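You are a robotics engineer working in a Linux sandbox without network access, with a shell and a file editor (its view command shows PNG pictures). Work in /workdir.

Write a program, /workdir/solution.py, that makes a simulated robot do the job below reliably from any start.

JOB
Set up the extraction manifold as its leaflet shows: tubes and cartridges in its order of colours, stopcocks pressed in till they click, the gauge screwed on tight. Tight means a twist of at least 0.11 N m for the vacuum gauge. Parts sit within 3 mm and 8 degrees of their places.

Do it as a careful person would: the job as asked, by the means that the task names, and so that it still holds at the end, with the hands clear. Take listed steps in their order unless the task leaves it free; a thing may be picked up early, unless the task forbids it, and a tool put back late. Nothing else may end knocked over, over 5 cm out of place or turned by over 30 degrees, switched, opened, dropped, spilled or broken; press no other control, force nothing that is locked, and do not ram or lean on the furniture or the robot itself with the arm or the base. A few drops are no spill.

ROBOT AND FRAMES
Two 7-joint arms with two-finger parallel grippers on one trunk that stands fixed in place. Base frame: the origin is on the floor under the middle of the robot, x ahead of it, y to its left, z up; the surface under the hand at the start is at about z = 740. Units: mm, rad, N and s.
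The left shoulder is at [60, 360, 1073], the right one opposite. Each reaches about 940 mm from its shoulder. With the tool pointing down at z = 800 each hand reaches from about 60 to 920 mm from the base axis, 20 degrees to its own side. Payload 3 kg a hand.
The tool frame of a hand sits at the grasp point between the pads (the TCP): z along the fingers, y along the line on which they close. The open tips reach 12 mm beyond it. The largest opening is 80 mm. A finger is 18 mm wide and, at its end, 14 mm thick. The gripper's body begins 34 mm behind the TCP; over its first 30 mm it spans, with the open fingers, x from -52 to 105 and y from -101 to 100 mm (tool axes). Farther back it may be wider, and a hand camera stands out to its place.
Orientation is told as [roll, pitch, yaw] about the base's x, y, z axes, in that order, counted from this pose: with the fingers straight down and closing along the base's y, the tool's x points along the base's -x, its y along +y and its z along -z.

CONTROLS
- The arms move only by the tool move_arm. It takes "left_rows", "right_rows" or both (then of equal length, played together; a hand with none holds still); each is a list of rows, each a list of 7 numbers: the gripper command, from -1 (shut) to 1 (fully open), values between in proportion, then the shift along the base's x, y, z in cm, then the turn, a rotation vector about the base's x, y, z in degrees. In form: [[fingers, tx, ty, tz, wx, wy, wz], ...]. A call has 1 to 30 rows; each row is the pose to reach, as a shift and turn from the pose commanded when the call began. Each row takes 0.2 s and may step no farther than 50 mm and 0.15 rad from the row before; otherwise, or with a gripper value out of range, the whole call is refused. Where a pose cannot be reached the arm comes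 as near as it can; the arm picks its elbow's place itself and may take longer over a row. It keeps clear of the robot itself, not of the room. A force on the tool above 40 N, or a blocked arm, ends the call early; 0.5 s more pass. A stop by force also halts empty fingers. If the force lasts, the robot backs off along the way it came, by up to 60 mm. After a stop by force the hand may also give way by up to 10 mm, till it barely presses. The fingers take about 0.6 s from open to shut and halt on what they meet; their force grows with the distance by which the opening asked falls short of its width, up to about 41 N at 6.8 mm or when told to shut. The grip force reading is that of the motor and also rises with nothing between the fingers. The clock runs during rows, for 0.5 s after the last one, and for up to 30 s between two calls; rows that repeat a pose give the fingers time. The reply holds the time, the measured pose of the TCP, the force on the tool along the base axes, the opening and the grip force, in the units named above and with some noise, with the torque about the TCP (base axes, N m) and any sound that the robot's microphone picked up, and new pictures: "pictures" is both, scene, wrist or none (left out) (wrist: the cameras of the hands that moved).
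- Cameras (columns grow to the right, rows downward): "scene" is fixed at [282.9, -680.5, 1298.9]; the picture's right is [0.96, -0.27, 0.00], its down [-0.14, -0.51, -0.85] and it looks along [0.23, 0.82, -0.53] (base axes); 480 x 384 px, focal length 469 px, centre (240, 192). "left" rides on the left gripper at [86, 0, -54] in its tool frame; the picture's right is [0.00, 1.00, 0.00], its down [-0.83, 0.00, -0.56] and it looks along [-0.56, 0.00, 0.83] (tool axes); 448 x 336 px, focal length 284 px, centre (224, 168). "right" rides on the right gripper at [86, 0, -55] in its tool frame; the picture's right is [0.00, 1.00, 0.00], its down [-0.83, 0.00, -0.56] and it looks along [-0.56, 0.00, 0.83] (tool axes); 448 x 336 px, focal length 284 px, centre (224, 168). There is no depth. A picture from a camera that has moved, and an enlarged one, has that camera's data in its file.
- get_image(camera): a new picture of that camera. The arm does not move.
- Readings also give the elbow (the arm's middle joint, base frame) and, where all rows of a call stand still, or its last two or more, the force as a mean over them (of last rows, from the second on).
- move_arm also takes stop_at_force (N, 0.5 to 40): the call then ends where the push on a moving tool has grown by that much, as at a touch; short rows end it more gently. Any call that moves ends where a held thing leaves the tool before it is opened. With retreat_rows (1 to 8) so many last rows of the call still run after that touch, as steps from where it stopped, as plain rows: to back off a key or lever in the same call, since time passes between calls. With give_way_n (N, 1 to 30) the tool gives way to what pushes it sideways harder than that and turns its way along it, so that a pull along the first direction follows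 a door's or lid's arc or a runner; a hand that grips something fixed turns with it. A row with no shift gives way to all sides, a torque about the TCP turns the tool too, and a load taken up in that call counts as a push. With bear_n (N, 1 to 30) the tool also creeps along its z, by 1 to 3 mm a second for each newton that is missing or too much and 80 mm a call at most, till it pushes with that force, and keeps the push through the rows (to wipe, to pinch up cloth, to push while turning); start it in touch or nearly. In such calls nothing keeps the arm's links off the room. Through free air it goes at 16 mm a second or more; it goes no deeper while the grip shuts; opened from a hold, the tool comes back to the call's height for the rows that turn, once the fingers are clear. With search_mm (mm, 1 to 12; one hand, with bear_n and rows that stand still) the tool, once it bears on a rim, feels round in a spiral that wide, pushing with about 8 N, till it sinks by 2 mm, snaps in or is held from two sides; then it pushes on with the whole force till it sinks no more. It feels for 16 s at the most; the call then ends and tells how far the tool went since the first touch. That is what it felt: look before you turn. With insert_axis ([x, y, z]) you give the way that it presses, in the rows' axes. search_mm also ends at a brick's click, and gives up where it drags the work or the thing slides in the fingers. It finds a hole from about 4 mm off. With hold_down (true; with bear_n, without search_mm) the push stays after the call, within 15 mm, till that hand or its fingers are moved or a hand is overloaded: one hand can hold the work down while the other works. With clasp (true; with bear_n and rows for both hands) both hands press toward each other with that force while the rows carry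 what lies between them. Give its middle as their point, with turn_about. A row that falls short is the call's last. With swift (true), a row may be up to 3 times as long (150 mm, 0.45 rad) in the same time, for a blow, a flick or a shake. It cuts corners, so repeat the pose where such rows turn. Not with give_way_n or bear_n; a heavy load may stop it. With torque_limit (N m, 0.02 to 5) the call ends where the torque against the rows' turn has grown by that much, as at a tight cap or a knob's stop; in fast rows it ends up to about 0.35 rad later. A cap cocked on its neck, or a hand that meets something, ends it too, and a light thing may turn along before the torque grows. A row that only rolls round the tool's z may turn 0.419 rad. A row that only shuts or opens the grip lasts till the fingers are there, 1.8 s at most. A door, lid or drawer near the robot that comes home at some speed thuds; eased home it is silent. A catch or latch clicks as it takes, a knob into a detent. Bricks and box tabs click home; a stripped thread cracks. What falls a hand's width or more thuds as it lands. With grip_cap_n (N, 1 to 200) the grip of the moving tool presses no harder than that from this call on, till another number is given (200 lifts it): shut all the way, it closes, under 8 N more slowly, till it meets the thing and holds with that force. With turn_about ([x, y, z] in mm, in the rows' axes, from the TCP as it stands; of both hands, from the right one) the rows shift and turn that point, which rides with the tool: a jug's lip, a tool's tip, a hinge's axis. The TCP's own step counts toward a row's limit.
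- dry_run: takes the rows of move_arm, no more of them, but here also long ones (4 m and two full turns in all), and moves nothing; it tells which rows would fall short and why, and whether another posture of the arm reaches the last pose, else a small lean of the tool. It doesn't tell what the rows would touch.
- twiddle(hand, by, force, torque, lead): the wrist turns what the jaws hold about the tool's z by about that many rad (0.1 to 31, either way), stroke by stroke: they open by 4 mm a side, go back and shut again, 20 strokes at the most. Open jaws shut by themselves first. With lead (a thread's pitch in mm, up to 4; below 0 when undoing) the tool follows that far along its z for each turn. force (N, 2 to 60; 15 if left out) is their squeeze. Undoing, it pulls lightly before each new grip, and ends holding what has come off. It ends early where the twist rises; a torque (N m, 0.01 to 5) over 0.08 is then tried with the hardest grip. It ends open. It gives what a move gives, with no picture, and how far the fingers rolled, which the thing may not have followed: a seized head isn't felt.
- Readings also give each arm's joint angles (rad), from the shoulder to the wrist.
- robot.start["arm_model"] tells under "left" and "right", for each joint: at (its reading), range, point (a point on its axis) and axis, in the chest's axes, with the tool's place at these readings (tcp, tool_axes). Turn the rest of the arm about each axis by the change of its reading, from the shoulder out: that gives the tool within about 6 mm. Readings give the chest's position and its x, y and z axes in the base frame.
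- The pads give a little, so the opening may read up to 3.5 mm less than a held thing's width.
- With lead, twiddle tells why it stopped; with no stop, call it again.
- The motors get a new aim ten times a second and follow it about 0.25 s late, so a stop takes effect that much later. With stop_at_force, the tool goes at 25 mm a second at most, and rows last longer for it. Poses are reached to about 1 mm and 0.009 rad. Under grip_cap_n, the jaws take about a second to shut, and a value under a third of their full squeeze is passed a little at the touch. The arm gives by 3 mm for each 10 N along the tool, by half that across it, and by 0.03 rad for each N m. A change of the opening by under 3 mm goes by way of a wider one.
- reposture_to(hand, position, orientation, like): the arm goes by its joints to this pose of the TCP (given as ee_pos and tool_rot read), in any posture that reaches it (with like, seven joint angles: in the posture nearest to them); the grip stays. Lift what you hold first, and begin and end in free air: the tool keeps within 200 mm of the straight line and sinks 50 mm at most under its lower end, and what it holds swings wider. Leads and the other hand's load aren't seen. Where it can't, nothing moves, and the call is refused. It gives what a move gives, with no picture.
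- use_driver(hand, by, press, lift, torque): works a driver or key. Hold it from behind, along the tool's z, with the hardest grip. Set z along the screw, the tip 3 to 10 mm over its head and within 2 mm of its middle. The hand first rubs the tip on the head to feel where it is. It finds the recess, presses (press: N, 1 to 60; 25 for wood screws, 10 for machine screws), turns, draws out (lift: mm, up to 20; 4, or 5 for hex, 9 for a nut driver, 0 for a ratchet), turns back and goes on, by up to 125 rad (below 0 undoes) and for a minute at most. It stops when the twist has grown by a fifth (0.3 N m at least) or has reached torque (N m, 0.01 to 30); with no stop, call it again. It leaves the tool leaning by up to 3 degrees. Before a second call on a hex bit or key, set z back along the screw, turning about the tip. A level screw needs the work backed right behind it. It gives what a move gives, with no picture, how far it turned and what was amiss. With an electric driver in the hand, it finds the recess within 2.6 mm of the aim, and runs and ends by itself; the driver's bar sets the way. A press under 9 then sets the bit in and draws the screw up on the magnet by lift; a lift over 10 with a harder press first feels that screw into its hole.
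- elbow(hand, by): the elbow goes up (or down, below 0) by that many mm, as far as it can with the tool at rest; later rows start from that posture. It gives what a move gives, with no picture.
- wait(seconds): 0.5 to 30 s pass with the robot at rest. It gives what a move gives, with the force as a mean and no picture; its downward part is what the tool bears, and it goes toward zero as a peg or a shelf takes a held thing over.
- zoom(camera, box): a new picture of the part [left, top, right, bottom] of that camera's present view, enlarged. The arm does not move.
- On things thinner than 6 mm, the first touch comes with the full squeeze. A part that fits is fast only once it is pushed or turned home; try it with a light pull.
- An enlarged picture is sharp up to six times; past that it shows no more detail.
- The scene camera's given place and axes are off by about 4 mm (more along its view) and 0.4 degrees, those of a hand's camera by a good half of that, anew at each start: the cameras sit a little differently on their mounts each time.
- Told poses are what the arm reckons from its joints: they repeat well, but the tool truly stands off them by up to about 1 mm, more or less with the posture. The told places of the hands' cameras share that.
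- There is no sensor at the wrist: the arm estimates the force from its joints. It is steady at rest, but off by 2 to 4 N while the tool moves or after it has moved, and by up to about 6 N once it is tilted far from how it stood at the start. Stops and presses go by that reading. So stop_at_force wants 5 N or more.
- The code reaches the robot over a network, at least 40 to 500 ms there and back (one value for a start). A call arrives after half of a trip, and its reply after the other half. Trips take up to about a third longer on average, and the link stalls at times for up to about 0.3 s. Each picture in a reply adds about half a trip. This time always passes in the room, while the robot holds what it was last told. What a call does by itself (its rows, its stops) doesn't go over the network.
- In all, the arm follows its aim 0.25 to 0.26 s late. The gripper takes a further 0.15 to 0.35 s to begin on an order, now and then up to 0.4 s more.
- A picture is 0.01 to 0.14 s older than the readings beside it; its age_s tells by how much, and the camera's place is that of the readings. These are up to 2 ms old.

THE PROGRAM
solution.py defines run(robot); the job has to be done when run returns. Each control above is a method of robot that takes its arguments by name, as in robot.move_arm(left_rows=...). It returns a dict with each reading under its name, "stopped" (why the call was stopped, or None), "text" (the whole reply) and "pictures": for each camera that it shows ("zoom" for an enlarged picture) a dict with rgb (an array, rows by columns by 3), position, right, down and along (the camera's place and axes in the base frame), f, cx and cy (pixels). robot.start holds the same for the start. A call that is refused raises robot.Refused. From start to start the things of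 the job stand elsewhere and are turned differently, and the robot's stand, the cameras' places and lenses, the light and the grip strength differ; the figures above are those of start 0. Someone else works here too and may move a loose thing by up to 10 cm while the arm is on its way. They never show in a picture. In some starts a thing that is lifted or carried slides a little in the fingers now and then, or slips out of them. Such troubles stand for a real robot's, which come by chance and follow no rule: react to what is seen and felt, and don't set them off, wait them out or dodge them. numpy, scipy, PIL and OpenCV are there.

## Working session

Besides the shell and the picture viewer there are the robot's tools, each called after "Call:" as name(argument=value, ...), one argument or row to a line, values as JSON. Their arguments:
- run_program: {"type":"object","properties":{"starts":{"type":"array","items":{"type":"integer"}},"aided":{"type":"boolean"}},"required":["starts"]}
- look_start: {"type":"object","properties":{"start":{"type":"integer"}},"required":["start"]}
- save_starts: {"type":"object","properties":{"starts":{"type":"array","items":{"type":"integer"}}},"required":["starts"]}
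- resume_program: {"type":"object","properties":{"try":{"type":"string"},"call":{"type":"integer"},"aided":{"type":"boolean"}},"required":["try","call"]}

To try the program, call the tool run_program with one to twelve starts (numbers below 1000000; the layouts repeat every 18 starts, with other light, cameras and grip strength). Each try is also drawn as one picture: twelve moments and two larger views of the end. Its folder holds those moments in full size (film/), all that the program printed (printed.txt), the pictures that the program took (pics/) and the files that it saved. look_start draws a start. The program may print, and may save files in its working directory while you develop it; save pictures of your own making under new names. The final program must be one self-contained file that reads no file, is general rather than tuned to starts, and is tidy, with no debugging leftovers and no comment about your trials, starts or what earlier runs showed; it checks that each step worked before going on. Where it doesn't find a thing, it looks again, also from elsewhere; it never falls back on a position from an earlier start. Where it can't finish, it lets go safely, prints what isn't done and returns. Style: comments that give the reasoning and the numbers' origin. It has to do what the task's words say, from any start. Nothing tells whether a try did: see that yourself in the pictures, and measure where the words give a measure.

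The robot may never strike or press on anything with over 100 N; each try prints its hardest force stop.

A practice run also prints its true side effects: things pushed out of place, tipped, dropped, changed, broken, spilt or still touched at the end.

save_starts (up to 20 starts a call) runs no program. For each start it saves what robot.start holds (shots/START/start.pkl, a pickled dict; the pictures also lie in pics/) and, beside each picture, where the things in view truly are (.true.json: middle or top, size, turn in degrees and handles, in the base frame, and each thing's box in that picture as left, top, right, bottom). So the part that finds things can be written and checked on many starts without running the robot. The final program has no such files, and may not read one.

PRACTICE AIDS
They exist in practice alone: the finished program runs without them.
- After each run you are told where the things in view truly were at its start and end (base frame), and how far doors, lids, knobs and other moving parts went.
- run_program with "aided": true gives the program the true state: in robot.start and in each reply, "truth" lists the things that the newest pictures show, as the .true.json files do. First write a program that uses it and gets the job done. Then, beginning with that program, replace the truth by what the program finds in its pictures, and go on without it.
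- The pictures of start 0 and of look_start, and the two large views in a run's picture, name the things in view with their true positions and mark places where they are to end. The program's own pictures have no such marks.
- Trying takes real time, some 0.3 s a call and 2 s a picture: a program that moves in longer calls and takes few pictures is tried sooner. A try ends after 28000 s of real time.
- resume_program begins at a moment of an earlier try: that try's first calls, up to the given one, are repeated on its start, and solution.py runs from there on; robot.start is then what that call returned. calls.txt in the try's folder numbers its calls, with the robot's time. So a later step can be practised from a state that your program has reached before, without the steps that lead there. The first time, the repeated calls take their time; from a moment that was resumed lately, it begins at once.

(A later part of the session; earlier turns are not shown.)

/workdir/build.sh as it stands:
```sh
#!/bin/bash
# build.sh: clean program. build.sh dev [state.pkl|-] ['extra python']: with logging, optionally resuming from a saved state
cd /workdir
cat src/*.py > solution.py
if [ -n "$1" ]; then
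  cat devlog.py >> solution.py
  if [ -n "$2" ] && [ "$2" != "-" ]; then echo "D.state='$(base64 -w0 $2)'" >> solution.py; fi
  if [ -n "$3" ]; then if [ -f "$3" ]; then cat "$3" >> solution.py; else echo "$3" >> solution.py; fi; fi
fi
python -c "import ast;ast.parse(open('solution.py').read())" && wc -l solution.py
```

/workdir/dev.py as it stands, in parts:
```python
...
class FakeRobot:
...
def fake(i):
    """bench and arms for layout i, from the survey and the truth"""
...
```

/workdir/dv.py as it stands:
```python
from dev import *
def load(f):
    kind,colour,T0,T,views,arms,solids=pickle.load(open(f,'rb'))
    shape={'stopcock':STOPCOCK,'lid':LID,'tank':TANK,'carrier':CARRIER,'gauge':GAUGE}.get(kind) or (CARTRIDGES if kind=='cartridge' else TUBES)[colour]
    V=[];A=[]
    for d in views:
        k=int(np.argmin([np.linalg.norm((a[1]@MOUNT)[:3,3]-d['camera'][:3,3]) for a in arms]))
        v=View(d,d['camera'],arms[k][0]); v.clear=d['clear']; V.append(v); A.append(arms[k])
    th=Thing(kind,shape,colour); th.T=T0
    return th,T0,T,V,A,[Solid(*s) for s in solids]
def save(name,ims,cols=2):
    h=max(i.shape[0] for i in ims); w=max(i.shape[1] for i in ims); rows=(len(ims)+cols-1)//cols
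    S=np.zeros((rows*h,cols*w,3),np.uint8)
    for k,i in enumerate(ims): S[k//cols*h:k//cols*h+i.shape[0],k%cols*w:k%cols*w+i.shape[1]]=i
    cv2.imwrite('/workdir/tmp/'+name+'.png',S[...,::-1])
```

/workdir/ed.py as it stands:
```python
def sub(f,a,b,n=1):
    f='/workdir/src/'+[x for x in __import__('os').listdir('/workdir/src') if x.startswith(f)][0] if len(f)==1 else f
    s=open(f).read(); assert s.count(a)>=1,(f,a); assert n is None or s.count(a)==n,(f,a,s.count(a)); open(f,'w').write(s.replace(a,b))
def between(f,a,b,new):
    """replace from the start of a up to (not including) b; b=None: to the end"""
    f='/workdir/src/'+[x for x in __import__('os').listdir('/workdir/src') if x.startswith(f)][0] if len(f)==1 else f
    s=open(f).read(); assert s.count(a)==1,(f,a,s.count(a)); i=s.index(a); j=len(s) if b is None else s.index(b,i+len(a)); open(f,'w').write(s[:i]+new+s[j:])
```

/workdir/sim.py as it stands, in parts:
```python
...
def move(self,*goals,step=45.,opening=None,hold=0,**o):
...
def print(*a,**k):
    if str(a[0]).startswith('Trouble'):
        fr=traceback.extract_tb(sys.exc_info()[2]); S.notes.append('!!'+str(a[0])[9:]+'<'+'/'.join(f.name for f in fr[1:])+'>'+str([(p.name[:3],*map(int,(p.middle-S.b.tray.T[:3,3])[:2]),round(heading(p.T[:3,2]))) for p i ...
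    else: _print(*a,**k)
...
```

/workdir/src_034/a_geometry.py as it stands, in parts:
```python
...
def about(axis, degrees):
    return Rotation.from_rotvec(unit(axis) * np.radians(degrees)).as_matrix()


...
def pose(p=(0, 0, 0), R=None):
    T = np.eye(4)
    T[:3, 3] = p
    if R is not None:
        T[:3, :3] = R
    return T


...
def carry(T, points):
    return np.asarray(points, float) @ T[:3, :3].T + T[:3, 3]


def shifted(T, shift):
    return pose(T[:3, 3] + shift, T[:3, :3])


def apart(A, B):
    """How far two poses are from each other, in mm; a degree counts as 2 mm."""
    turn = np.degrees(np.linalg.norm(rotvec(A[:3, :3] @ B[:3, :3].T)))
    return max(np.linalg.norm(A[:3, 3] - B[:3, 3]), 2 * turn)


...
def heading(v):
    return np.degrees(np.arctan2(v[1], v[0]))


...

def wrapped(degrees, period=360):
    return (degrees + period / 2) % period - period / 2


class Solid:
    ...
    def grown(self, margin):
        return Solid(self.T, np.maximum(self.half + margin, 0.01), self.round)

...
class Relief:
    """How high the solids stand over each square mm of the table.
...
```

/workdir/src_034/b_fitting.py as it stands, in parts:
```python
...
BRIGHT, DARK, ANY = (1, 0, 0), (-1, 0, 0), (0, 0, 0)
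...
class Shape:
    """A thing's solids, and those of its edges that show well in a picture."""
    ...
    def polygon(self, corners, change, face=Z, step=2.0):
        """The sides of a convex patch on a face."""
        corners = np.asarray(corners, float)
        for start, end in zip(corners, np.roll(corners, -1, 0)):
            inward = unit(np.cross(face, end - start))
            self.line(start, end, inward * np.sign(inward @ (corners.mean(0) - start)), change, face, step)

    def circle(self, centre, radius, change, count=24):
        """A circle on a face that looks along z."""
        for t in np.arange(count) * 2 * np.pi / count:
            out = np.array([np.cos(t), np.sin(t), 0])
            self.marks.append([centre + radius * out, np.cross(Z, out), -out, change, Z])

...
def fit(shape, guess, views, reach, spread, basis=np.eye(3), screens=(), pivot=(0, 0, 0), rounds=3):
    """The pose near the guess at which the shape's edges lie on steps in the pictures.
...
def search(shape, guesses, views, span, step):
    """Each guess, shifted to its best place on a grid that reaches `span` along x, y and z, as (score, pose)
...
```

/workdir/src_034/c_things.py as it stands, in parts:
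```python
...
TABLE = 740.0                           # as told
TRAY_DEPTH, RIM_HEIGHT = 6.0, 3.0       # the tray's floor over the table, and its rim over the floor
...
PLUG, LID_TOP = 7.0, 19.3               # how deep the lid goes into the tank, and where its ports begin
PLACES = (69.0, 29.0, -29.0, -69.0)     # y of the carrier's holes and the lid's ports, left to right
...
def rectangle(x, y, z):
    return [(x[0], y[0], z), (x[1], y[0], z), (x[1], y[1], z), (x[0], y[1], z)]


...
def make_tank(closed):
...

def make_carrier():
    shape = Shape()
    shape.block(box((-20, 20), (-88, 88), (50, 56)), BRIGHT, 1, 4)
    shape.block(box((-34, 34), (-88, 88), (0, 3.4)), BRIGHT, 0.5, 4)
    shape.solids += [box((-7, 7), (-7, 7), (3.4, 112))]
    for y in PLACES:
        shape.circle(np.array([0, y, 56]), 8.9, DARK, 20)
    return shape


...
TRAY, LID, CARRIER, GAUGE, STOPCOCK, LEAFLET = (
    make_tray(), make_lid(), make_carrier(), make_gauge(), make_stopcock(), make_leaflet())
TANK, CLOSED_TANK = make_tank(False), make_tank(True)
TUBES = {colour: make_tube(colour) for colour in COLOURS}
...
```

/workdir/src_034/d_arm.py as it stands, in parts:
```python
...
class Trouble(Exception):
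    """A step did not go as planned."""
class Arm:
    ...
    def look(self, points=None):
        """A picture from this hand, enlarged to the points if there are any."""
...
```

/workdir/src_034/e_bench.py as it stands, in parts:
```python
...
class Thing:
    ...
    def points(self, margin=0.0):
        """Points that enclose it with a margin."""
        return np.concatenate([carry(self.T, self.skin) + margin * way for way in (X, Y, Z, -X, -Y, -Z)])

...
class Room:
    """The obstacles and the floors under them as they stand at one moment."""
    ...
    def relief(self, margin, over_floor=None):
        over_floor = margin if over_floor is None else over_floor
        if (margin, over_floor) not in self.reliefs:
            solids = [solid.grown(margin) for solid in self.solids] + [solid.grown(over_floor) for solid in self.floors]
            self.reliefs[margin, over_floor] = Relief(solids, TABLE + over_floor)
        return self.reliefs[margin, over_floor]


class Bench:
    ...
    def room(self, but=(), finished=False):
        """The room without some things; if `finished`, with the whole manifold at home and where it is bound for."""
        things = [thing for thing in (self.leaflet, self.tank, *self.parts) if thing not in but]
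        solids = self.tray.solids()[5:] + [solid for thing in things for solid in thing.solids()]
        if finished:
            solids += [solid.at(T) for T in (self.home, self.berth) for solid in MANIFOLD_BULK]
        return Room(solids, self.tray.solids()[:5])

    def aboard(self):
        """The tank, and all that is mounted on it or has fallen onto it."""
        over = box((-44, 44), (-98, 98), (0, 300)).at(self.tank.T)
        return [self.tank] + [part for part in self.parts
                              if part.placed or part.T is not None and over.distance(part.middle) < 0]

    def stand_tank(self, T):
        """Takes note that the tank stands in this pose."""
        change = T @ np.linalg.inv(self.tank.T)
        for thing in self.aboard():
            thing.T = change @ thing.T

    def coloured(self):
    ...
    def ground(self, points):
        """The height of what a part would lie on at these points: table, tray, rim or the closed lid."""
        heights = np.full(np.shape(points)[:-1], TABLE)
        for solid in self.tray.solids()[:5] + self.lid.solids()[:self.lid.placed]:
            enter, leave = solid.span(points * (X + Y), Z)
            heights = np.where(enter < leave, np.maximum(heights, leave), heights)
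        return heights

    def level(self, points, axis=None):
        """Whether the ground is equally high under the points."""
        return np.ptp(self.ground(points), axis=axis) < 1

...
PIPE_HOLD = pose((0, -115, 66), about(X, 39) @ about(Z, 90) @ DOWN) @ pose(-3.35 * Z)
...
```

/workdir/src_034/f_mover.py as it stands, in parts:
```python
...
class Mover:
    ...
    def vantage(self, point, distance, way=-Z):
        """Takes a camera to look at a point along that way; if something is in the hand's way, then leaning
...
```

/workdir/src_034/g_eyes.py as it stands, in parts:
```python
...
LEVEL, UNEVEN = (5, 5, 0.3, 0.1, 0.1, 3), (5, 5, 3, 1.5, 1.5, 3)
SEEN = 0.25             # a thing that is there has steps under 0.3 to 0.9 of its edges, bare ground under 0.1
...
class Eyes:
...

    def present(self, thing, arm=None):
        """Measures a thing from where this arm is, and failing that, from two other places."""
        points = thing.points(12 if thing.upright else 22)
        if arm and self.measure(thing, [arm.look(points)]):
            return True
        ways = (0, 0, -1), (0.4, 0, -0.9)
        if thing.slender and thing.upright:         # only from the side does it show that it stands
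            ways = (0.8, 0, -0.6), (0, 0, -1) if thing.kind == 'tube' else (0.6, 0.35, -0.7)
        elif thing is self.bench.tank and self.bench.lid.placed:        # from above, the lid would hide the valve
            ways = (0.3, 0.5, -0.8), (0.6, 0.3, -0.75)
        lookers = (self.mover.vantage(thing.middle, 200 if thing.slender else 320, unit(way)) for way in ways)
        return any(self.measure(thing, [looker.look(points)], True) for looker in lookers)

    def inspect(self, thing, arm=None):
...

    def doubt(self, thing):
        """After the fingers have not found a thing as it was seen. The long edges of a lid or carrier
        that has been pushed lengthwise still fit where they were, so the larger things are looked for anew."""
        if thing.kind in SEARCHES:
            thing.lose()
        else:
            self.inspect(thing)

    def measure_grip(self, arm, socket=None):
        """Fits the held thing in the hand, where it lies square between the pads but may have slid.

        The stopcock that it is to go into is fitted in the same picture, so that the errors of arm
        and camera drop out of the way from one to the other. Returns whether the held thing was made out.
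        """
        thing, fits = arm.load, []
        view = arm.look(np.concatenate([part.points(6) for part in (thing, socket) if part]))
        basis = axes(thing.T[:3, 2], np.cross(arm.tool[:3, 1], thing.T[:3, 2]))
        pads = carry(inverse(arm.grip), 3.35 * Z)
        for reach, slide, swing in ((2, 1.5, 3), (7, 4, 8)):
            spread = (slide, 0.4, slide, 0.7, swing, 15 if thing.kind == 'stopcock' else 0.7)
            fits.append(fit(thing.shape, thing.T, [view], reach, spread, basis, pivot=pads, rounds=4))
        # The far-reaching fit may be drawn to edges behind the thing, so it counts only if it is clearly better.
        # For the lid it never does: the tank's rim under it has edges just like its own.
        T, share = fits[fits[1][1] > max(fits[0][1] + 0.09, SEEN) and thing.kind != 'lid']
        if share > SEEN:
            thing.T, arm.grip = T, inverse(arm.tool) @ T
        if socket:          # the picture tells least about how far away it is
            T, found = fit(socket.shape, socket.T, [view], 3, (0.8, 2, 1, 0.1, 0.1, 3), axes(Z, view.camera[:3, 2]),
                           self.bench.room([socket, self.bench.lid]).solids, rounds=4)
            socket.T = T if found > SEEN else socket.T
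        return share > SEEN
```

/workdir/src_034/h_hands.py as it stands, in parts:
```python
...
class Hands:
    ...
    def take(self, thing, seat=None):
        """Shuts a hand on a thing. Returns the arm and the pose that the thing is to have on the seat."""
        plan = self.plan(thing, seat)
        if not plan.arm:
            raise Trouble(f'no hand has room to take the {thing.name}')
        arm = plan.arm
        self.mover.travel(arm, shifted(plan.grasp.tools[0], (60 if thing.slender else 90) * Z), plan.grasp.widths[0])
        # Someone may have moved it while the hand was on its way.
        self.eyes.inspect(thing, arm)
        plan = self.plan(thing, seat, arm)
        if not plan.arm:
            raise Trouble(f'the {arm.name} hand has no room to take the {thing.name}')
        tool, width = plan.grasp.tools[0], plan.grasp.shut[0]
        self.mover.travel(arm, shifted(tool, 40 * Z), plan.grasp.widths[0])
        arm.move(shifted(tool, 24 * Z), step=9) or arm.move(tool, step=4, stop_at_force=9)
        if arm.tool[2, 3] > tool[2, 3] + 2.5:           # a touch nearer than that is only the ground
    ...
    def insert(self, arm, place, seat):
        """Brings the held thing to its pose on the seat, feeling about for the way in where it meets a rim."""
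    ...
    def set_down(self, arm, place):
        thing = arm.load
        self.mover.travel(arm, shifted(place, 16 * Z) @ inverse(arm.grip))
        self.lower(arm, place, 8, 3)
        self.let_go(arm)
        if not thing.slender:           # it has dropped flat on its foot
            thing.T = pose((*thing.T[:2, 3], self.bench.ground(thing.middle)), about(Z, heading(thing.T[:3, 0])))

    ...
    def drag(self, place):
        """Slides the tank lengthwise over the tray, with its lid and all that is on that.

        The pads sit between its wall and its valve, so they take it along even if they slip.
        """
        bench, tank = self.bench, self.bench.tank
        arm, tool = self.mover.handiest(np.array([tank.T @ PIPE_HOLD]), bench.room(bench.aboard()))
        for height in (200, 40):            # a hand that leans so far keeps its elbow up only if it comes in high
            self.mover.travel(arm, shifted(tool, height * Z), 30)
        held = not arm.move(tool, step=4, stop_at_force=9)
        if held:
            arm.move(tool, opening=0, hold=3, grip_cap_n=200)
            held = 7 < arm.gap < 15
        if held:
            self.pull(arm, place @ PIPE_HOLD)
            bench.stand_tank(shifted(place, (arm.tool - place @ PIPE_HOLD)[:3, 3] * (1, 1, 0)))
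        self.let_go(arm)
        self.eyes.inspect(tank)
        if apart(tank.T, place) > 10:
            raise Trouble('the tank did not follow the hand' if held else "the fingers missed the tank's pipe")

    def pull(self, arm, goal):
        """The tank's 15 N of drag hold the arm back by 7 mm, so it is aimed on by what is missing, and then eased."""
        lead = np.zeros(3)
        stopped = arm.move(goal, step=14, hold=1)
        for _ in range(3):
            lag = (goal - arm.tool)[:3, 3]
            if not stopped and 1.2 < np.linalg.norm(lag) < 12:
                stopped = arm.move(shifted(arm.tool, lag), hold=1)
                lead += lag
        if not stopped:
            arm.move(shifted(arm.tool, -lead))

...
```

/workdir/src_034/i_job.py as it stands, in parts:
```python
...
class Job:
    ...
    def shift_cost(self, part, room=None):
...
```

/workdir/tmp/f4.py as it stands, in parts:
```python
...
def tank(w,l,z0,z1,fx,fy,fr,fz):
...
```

```bash
cd /workdir
python - <<'EOF'
from ed import *
sub('c','''def make_carrier():''','''def make_held_lid():
    """From the hand that holds it, its ports show well, while its lower edge merges with the tank's rim."""
    shape = Shape()
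    shape.polygon(rectangle((-43.5, 43.5), (-97.5, 97.5), LID_TOP - 0.3), BRIGHT, step=4)
    for y in PLACES:
        shape.circle(np.array([0, y, LID_TOP]), 3.4, DARK, 16)
    shape.solids.append(LID.solids[-1])
    return shape


def make_carrier():''')
sub('c','''TANK, CLOSED_TANK = make_tank(False), make_tank(True)''','''TANK, CLOSED_TANK, HELD_LID = make_tank(False), make_tank(True), make_held_lid()''')
sub('g','''        thing, fits = arm.load, []
        view =''','''        thing, fits = arm.load, []
        shape = HELD_LID if thing.kind == 'lid' else thing.shape
        view =''')
sub('g','''fits.append(fit(thing.shape, thing.T, [view], reach, spread, basis, pivot=pads, rounds=4))''','''fits.append(fit(shape, thing.T, [view], reach, spread, basis, pivot=pads, rounds=4))''')
sub('g','''        # For the lid it never does: the tank's rim under it has edges just like its own.
        T, share = fits[fits[1][1] > max(fits[0][1] + 0.09, SEEN) and thing.kind != 'lid']
''','''        T, share = fits[fits[1][1] > max(fits[0][1] + 0.09, SEEN)]
''')
sub('e','''        """Takes note that the tank stands in this pose."""
        change = T @ np.linalg.inv(self.tank.T)
        for thing in self.aboard():
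            thing.T = change @ thing.T
''','''        """Takes note that the tank stands there, flat on the tray."""
        change = flat(T, TABLE + TRAY_DEPTH) @ np.linalg.inv(self.tank.T)
        for thing in self.aboard():
            thing.T = change @ thing.T

    def lay_tray(self, T):
        """Takes note that the tray has slid there, with the loose parts that are on it."""
        change = flat(T, TABLE + TRAY_DEPTH) @ np.linalg.inv(self.tray.T)
        loose = [part for part in self.parts if part.T is not None and part not in self.aboard()]
        for thing in [self.tray] + [part for part in loose if self.ground(part.middle) > TABLE]:
            thing.T = change @ thing.T
        self.home, self.berth = change @ self.home, change @ self.berth
''')
sub('a','''def wrapped(degrees''','''def flat(T, height):
    """The pose, stood upright at that height."""
    return pose((*T[:2, 3], height), about(Z, heading(T[:3, 0])))


def wrapped(degrees''')
sub('h','''thing.T = pose((*thing.T[:2, 3], self.bench.ground(thing.middle)), about(Z, heading(thing.T[:3, 0])))''','''thing.T = flat(thing.T, self.bench.ground(thing.middle))''')
sub('h','''bench.stand_tank(shifted(place, (arm.tool - place @ PIPE_HOLD)[:3, 3] * (1, 1, 0)))''','''bench.stand_tank(shifted(place, (arm.tool - place @ PIPE_HOLD)[:3, 3]))''')
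sub('h','''        self.eyes.inspect(tank)
        if apart(tank.T, place) > 10:''','''        self.eyes.inspect(tank)
        self.eyes.measure_tray()
        if apart(tank.T, place) > 10:''')
between('h','''        """The tank's 15 N of drag''','''        if not stopped:
            arm.move(shifted(arm.tool, -lead))''','''        """Flat on its feet the tank takes 18 N, and the tray may come along; with this end lifted, 10 N.

        Even that holds the arm back by 7 mm, so it is aimed on by what is missing, and then eased.
        """
        lead = 6 * Z
        stopped = arm.move(shifted(arm.tool, lead), shifted(goal, lead), step=14, hold=1)
        for _ in range(3):
            lag = (goal - arm.tool)[:3, 3] * (X + Y)
            if not stopped and 1.2 < np.linalg.norm(lag) < 12:
                stopped = arm.move(shifted(arm.tool, lag), hold=1)
                lead = lead + lag
''')
sub('h','''            arm.move(shifted(arm.tool, -lead))''','''            arm.move(shifted(arm.tool, -lead), step=3, hold=1)''')
sub('g','''    def present(self, thing, arm=None):''','''    def measure_tray(self):
        """It lies loose on the table. A new fit counts if it is farther off than two cameras disagree."""
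        tray, racks = self.bench.tray, (-35, -230, 0)
        views = [self.mover.vantage(carry(tray.T, racks), 400).look()]
        guess = search(TRAY, [tray.T], views, (30, 30, 0), 3)[0][1]
        T, share = fit(TRAY, guess, views, 6, LEVEL, pivot=racks)
        if share > SEEN and np.linalg.norm(carry(T - tray.T, racks)[:2]) > 3:
            self.bench.lay_tray(T)

    def present(self, thing, arm=None):''')
sub('g','''        else:
            self.inspect(thing)

    def measure_grip''','''        else:
            self.measure_tray()
            self.inspect(thing)

    def measure_grip''')
sub('h','''        plan = self.plan(thing, seat)
        if not plan.arm:
            raise Trouble(f'no hand has room to take the {thing.name}')''','''        plan = self.plan(thing, seat)
        if not plan.arm:            # in a tight spot it takes a close look to find the way in
            self.eyes.inspect(thing)
            plan = self.plan(thing, seat)
        if not plan.arm:
            raise Trouble(f'no hand has room to take the {thing.name}')''')
sub('e','''        over_floor = margin if over_floor is None else over_floor
        if (margin, over_floor) not in self.reliefs:
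            solids = [solid.grown(margin) for solid in self.solids] + [solid.grown(over_floor) for solid in self.floors]
''','''        """The heights with a margin. Over the floors it may be another one, and beside them it is between the two."""
        over_floor = margin if over_floor is None else over_floor
        if (margin, over_floor) not in self.reliefs:
            beside = over_floor * Z + (margin + over_floor) / 2 * (X + Y)
            solids = [solid.grown(margin) for solid in self.solids] + [solid.grown(beside) for solid in self.floors]
''')
EOF
grep -n "relief(" src/*.py | grep -o "relief([^)]*)" | sort | uniq -c; cat tmp/t60.py; cat tmp/st.py; sed -n 1,60p sim.py
```

```text
      1 relief(1.5)
      1 relief(12)
      1 relief(15, 0)
      1 relief(15, 2)
      1 relief(20)
      3 relief(4)
      1 relief(5)
      1 relief(SLACKS[-1], 0.8)
      1 relief(gap, 15)
      1 relief(self, margin, over_floor=None)
      1 relief(slack, 0.8)
import sys; sys.path.insert(0,'/workdir/tmp')
from st import *
job,b=job_at('034',90,211); p=b.cartridges[0]; b.cartridges[1].T=b.cartridges[3].T=None
print(p.name,show(p.T),p.T[:3,2],(p.middle-b.tray.T[:3,3]))
room=b.room([p]); g=job.hands.grasps(p,None,room); r=g.ranks(); print(len(r),g.costs[r[:5]])
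for a in job.mover.arms: print(strain(a,g.tools[r[:40]],room))
for nm,but in (('leaflet',[b.leaflet]),('tank',b.aboard())):
    room=b.room([p,*but]); g=job.hands.grasps(p,None,room); r=g.ranks(); print(nm,len(r),g.costs[r[:5]],g.widths[r[:5]])
import sys; sys.path.insert(0,'/workdir')
from dv import *
def job_at(run,st,n):
    s=pickle.load(open(f'/workdir/runs/{run}_start{st}/state{n:04d}.pkl','rb'))[0]
    job=Job(FakeRobot(pickle.load(open(f'/workdir/shots/{st%18}/start.pkl','rb')))); b=job.bench
    for t,x in zip([b.tray,b.leaflet,b.tank,*b.parts],s['things']): t.T,t.last,t.placed=x
    b.order,b.home,job.hands.seed=s['order'],s['home'],s['seed']; b.berth=b.home
    return job,b
"""Kinematic dry run of the job's planning with perfect sight. usage: sim.py layouts... (>=100: random layout)"""
import sys; sys.path.insert(0,'/workdir')
from dev import *
import traceback
class Rob(FakeRobot):
    class Refused(Exception): pass
    def twiddle(s,**k): return None
S=type('S',(),{})
def move(self,*goals,step=45.,opening=None,hold=0,**o):
    if opening is not None: self.opening=min(opening,80); self.gap=self.opening if opening>0 else S.shut
    last=self.tool; room=None
    for g in goals:
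        S.t+=.2*(int(max(np.linalg.norm((g-last)[:3,3])/step,np.linalg.norm(rotvec(g[:3,:3]@last[:3,:3].T))/.135))+1); last=g
        j,m=self.solve([g],self.joints)
        if m[0]<0: j,m=self.solve([g]); S.notes.append(f'IK!{sys._getframe(1).f_code.co_name}{g[:3,3].round()}{g[:3,2].round(1)}' if m[0]<0 else 'ik')
        self.joints=j[0]
    S.t+=.8+.2*hold; self.tool=goals[-1]
    if self.load: self.load.T=self.tool@self.grip
Arm.move=move
def swing(self,g,j): self.tool,self.joints=g,j; S.notes.append('swing'); S.t+=3
Arm.swing=swing; Arm.lift_elbow=lambda s:None
_glide=Mover.glide
def glide(s,a,g,o=None):
    T=a.tool; r=_glide(s,a,g,o)
    if not r: S.notes.append(f'noroute{a.name[0]}{T[:3,3].round()}{T[:3,2].round(1)}->{g[:3,3].round()}{g[:3,2].round(1)}')
    return r
Mover.glide=glide
pass; Arm.look=lambda s,p=None:None; Hands.lower=(lambda f:lambda s,a,p,force,step:None if force==20 else f(s,a,p,force,step))(Hands.lower)
_note=Arm.note
def note(s,r):
    if r is None: s.reply={'stopped':'rose to the torque'}
    else: _note(s,r)
Arm.note=note
Eyes.survey=lambda s:None; Eyes.measure=lambda s,t,v,a=0:True; Eyes.measure_grip=lambda s,a,b=None:True; Job.unclicked=lambda s:0
def locate(s,part,v,p):
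    yaw=heading(part.T[:3,2]); c=list(s.bench.lying_poses(part,p))
    part.T=min(c,key=lambda T:np.linalg.norm(T[:3,:3]-part.T[:3,:3])); return True
Eyes.locate=locate
_plan=Hands.plan
def plan(s,thing,seat=None,arm=None,room=None):
    p=_plan(s,thing,seat,arm,room)
    if arm and p.arm:
        S.shut=p.grasp.shut[0]; stand=thing.slender and not thing.upright and seat
        if thing.kind in('tank','gauge') or p.cost>3 or (thing.slender and not thing.upright): S.notes.append(f"{'~' if seat is None else ''}{thing.kind[0] if thing.slender else thing.kind[:4]}{arm.name[0].upper()}{p.cost:.0f}")
    return p
Hands.plan=plan
_drag=Hands.drag
def drag(s,p):
    S.notes.append(f'DRAG{(p-S.b.home)[:2,3].round()}'); S.shut=12; _drag(s,p)
Hands.drag=drag
_print=print
def print(*a,**k):
    if str(a[0]).startswith('Trouble'):
        fr=traceback.extract_tb(sys.exc_info()[2]); S.notes.append('!!'+str(a[0])[9:]+'<'+'/'.join(f.name for f in fr[1:])+'>'+str([(p.name[:3],*map(int,(p.middle-S.b.tray.T[:3,3])[:2]),round(heading(p.T[:3,2]))) for p in S.b.scattered()]).replace(' ',''))
    else: _print(*a,**k)
def scatter(b,rnd):
    P=b.stopcocks+b.cartridges
    for p in P+[b.gauge]: p.T=None
    while True:
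        q=carry(b.tray.T,(rnd.uniform(-225,-60),rnd.uniform(-350,200),0)); q[2]=b.ground(q); b.gauge.T=pose(q)
```

```bash
cd /workdir && sed -n 60,120p sim.py
```

```text
        q=carry(b.tray.T,(rnd.uniform(-225,-60),rnd.uniform(-350,200),0)); q[2]=b.ground(q); b.gauge.T=pose(q)
        if b.level(b.gauge.points()) and min(s.distance(b.gauge.points()).min() for s in b.room([b.gauge]).solids)>5: break
    for p in P:
        while True:
            q=carry(b.tray.T,(rnd.uniform(-235,150),rnd.uniform(-470,110),0)); q[2]=b.ground(q)
            c=list(b.lying_poses(p,q)); p.T=c[rnd.integers(len(c))]
            if min(s.distance(p.points()).min() for s in b.room([p]).solids)>3: break
for i in map(int,sys.argv[1:]):
    b,A,s=fake(i%18); t0=time.time(); job=Job(Rob(s['start'])); S.notes=[]; S.t=0
    if i>=100: scatter(b,np.random.default_rng(i))
    for x in (job,job.mover,job.eyes,job.hands): x.bench=b
    S.b=b; b.order=list(COLOURS); b.home=b.berth=b.tank.T
    try: job.do(); job.withdraw(); r='ok'
    except Trouble as e: r='FAIL '+str(e)+' '+str([(p.name,(p.middle-b.tray.T[:3,3])[:2].round(),round(heading(p.T[:3,2]))) for p in b.scattered()])
    except Exception: r=traceback.format_exc()
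    print(i,b.tray.T[:2,3].round(),r,f'cpu {time.time()-t0:.0f} t {S.t:.0f}',*S.notes,flush=True)
```

```bash
cd /workdir && cat > tmp/t64.py <<'EOF'
import sys; sys.path.insert(0,'/workdir')
from dev import *
new=Room.relief
def old(self, margin, over_floor=None):
    over_floor = margin if over_floor is None else over_floor
    if (margin, over_floor) not in self.reliefs:
        solids = [solid.grown(margin) for solid in self.solids] + [solid.grown(over_floor) for solid in self.floors]
        self.reliefs[margin, over_floor] = Relief(solids, TABLE + over_floor)
    return self.reliefs[margin, over_floor]
for i in range(int(sys.argv[1]),18,2):
    b,A,s=fake(i); job=Job(FakeRobot(s['start']))
    for x in (job,job.mover,job.eyes,job.hands): x.bench=b
    b.home=b.berth=b.tank.T; out=''
    for p in b.stopcocks+b.cartridges:
        if b.level(p.points(25)): continue
        c=[]
        for f in (old,new):
            Room.relief=f; c.append(job.shift_cost(p,b.room([p,b.tank,b.lid,b.carrier,*b.tubes])))
        out+=f' {p.kind[0]}{c[0]:.1f}>{c[1]:.1f}'
    print(i,out,flush=True)
EOF
(OMP_NUM_THREADS=1 python tmp/t64.py 0 & OMP_NUM_THREADS=1 python tmp/t64.py 1; wait) 2>&1 | sort -n
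```

```text
0  s5.8>5.8 s6.0>6.2 s3.3>3.4 c8.8>8.8 c9.5>9.5 c1.7>1.7
1  s5.1>5.0 s2.2>2.2 s4.2>4.2 c4.0>4.0 c10.2>10.2
2  s5.3>5.3 s1.8>1.8 s4.7>4.7 c3.4>3.4 c2.3>2.3
3  s6.3>6.5 s6.6>6.9 s5.8>5.8 s6.6>6.6 c3.1>3.8 c2.6>2.6
4  s4.0>4.0 s2.2>2.2 c2.0>2.0 c5.1>5.1
5  s2.6>2.6 s4.4>4.6 c5.1>5.1 c5.4>5.6 c3.8>3.8
6  s6.1>6.3 s1.6>1.6 s4.9>5.0
7  s4.8>5.1 s3.0>3.0 s4.7>4.7 s2.5>2.5 c1.7>1.7 c3.2>3.2
8  s3.7>3.1 s5.0>5.0 sinf>inf c1.7>1.7 c5.8>5.8
9  s8.2>8.9 c3.2>3.2 c3.8>3.8
10  s3.6>3.6 s3.7>3.7 s4.3>4.3 c2.8>2.8 c1.7>1.7 c2.7>3.1
11  s2.6>2.6 s3.4>3.9 s4.0>5.0 c3.2>3.2 c5.3>5.7
12  s1.6>1.6 s7.3>7.6 s6.1>6.0 s2.4>2.4 c3.2>3.2
13  s2.0>2.0 s3.9>3.9 s2.2>2.2 c2.2>2.2 c1.9>1.9 c3.0>3.0 c2.3>2.3
14  s4.3>4.6 s2.0>2.0 s3.3>3.3 c3.1>3.1 c4.8>4.8 c7.2>8.0
15  s3.0>3.0 s1.9>1.9 c4.5>4.5
16  s5.7>5.1 s8.5>9.8 c2.6>2.9 c2.3>2.3
17  s5.6>5.6 s6.7>6.7 c2.2>2.2 c2.8>2.9
```

```bash
cd /workdir && awk 'length>120' src/*.py; OMP_NUM_THREADS=1 timeout 400 python sim.py 15 | cut -c1-600; ./build.sh dev; cp -r src src_038
```

```text
15 [500. 208.] ok cpu 170 t 706 carrL5 lidL3 ~gaugL6 sR3 sL5 ~sL2 sL2 ~sL4 sL2 cR3 cL7 ~cR2 cL4 cR7 gaugL4
2431 solution.py
```

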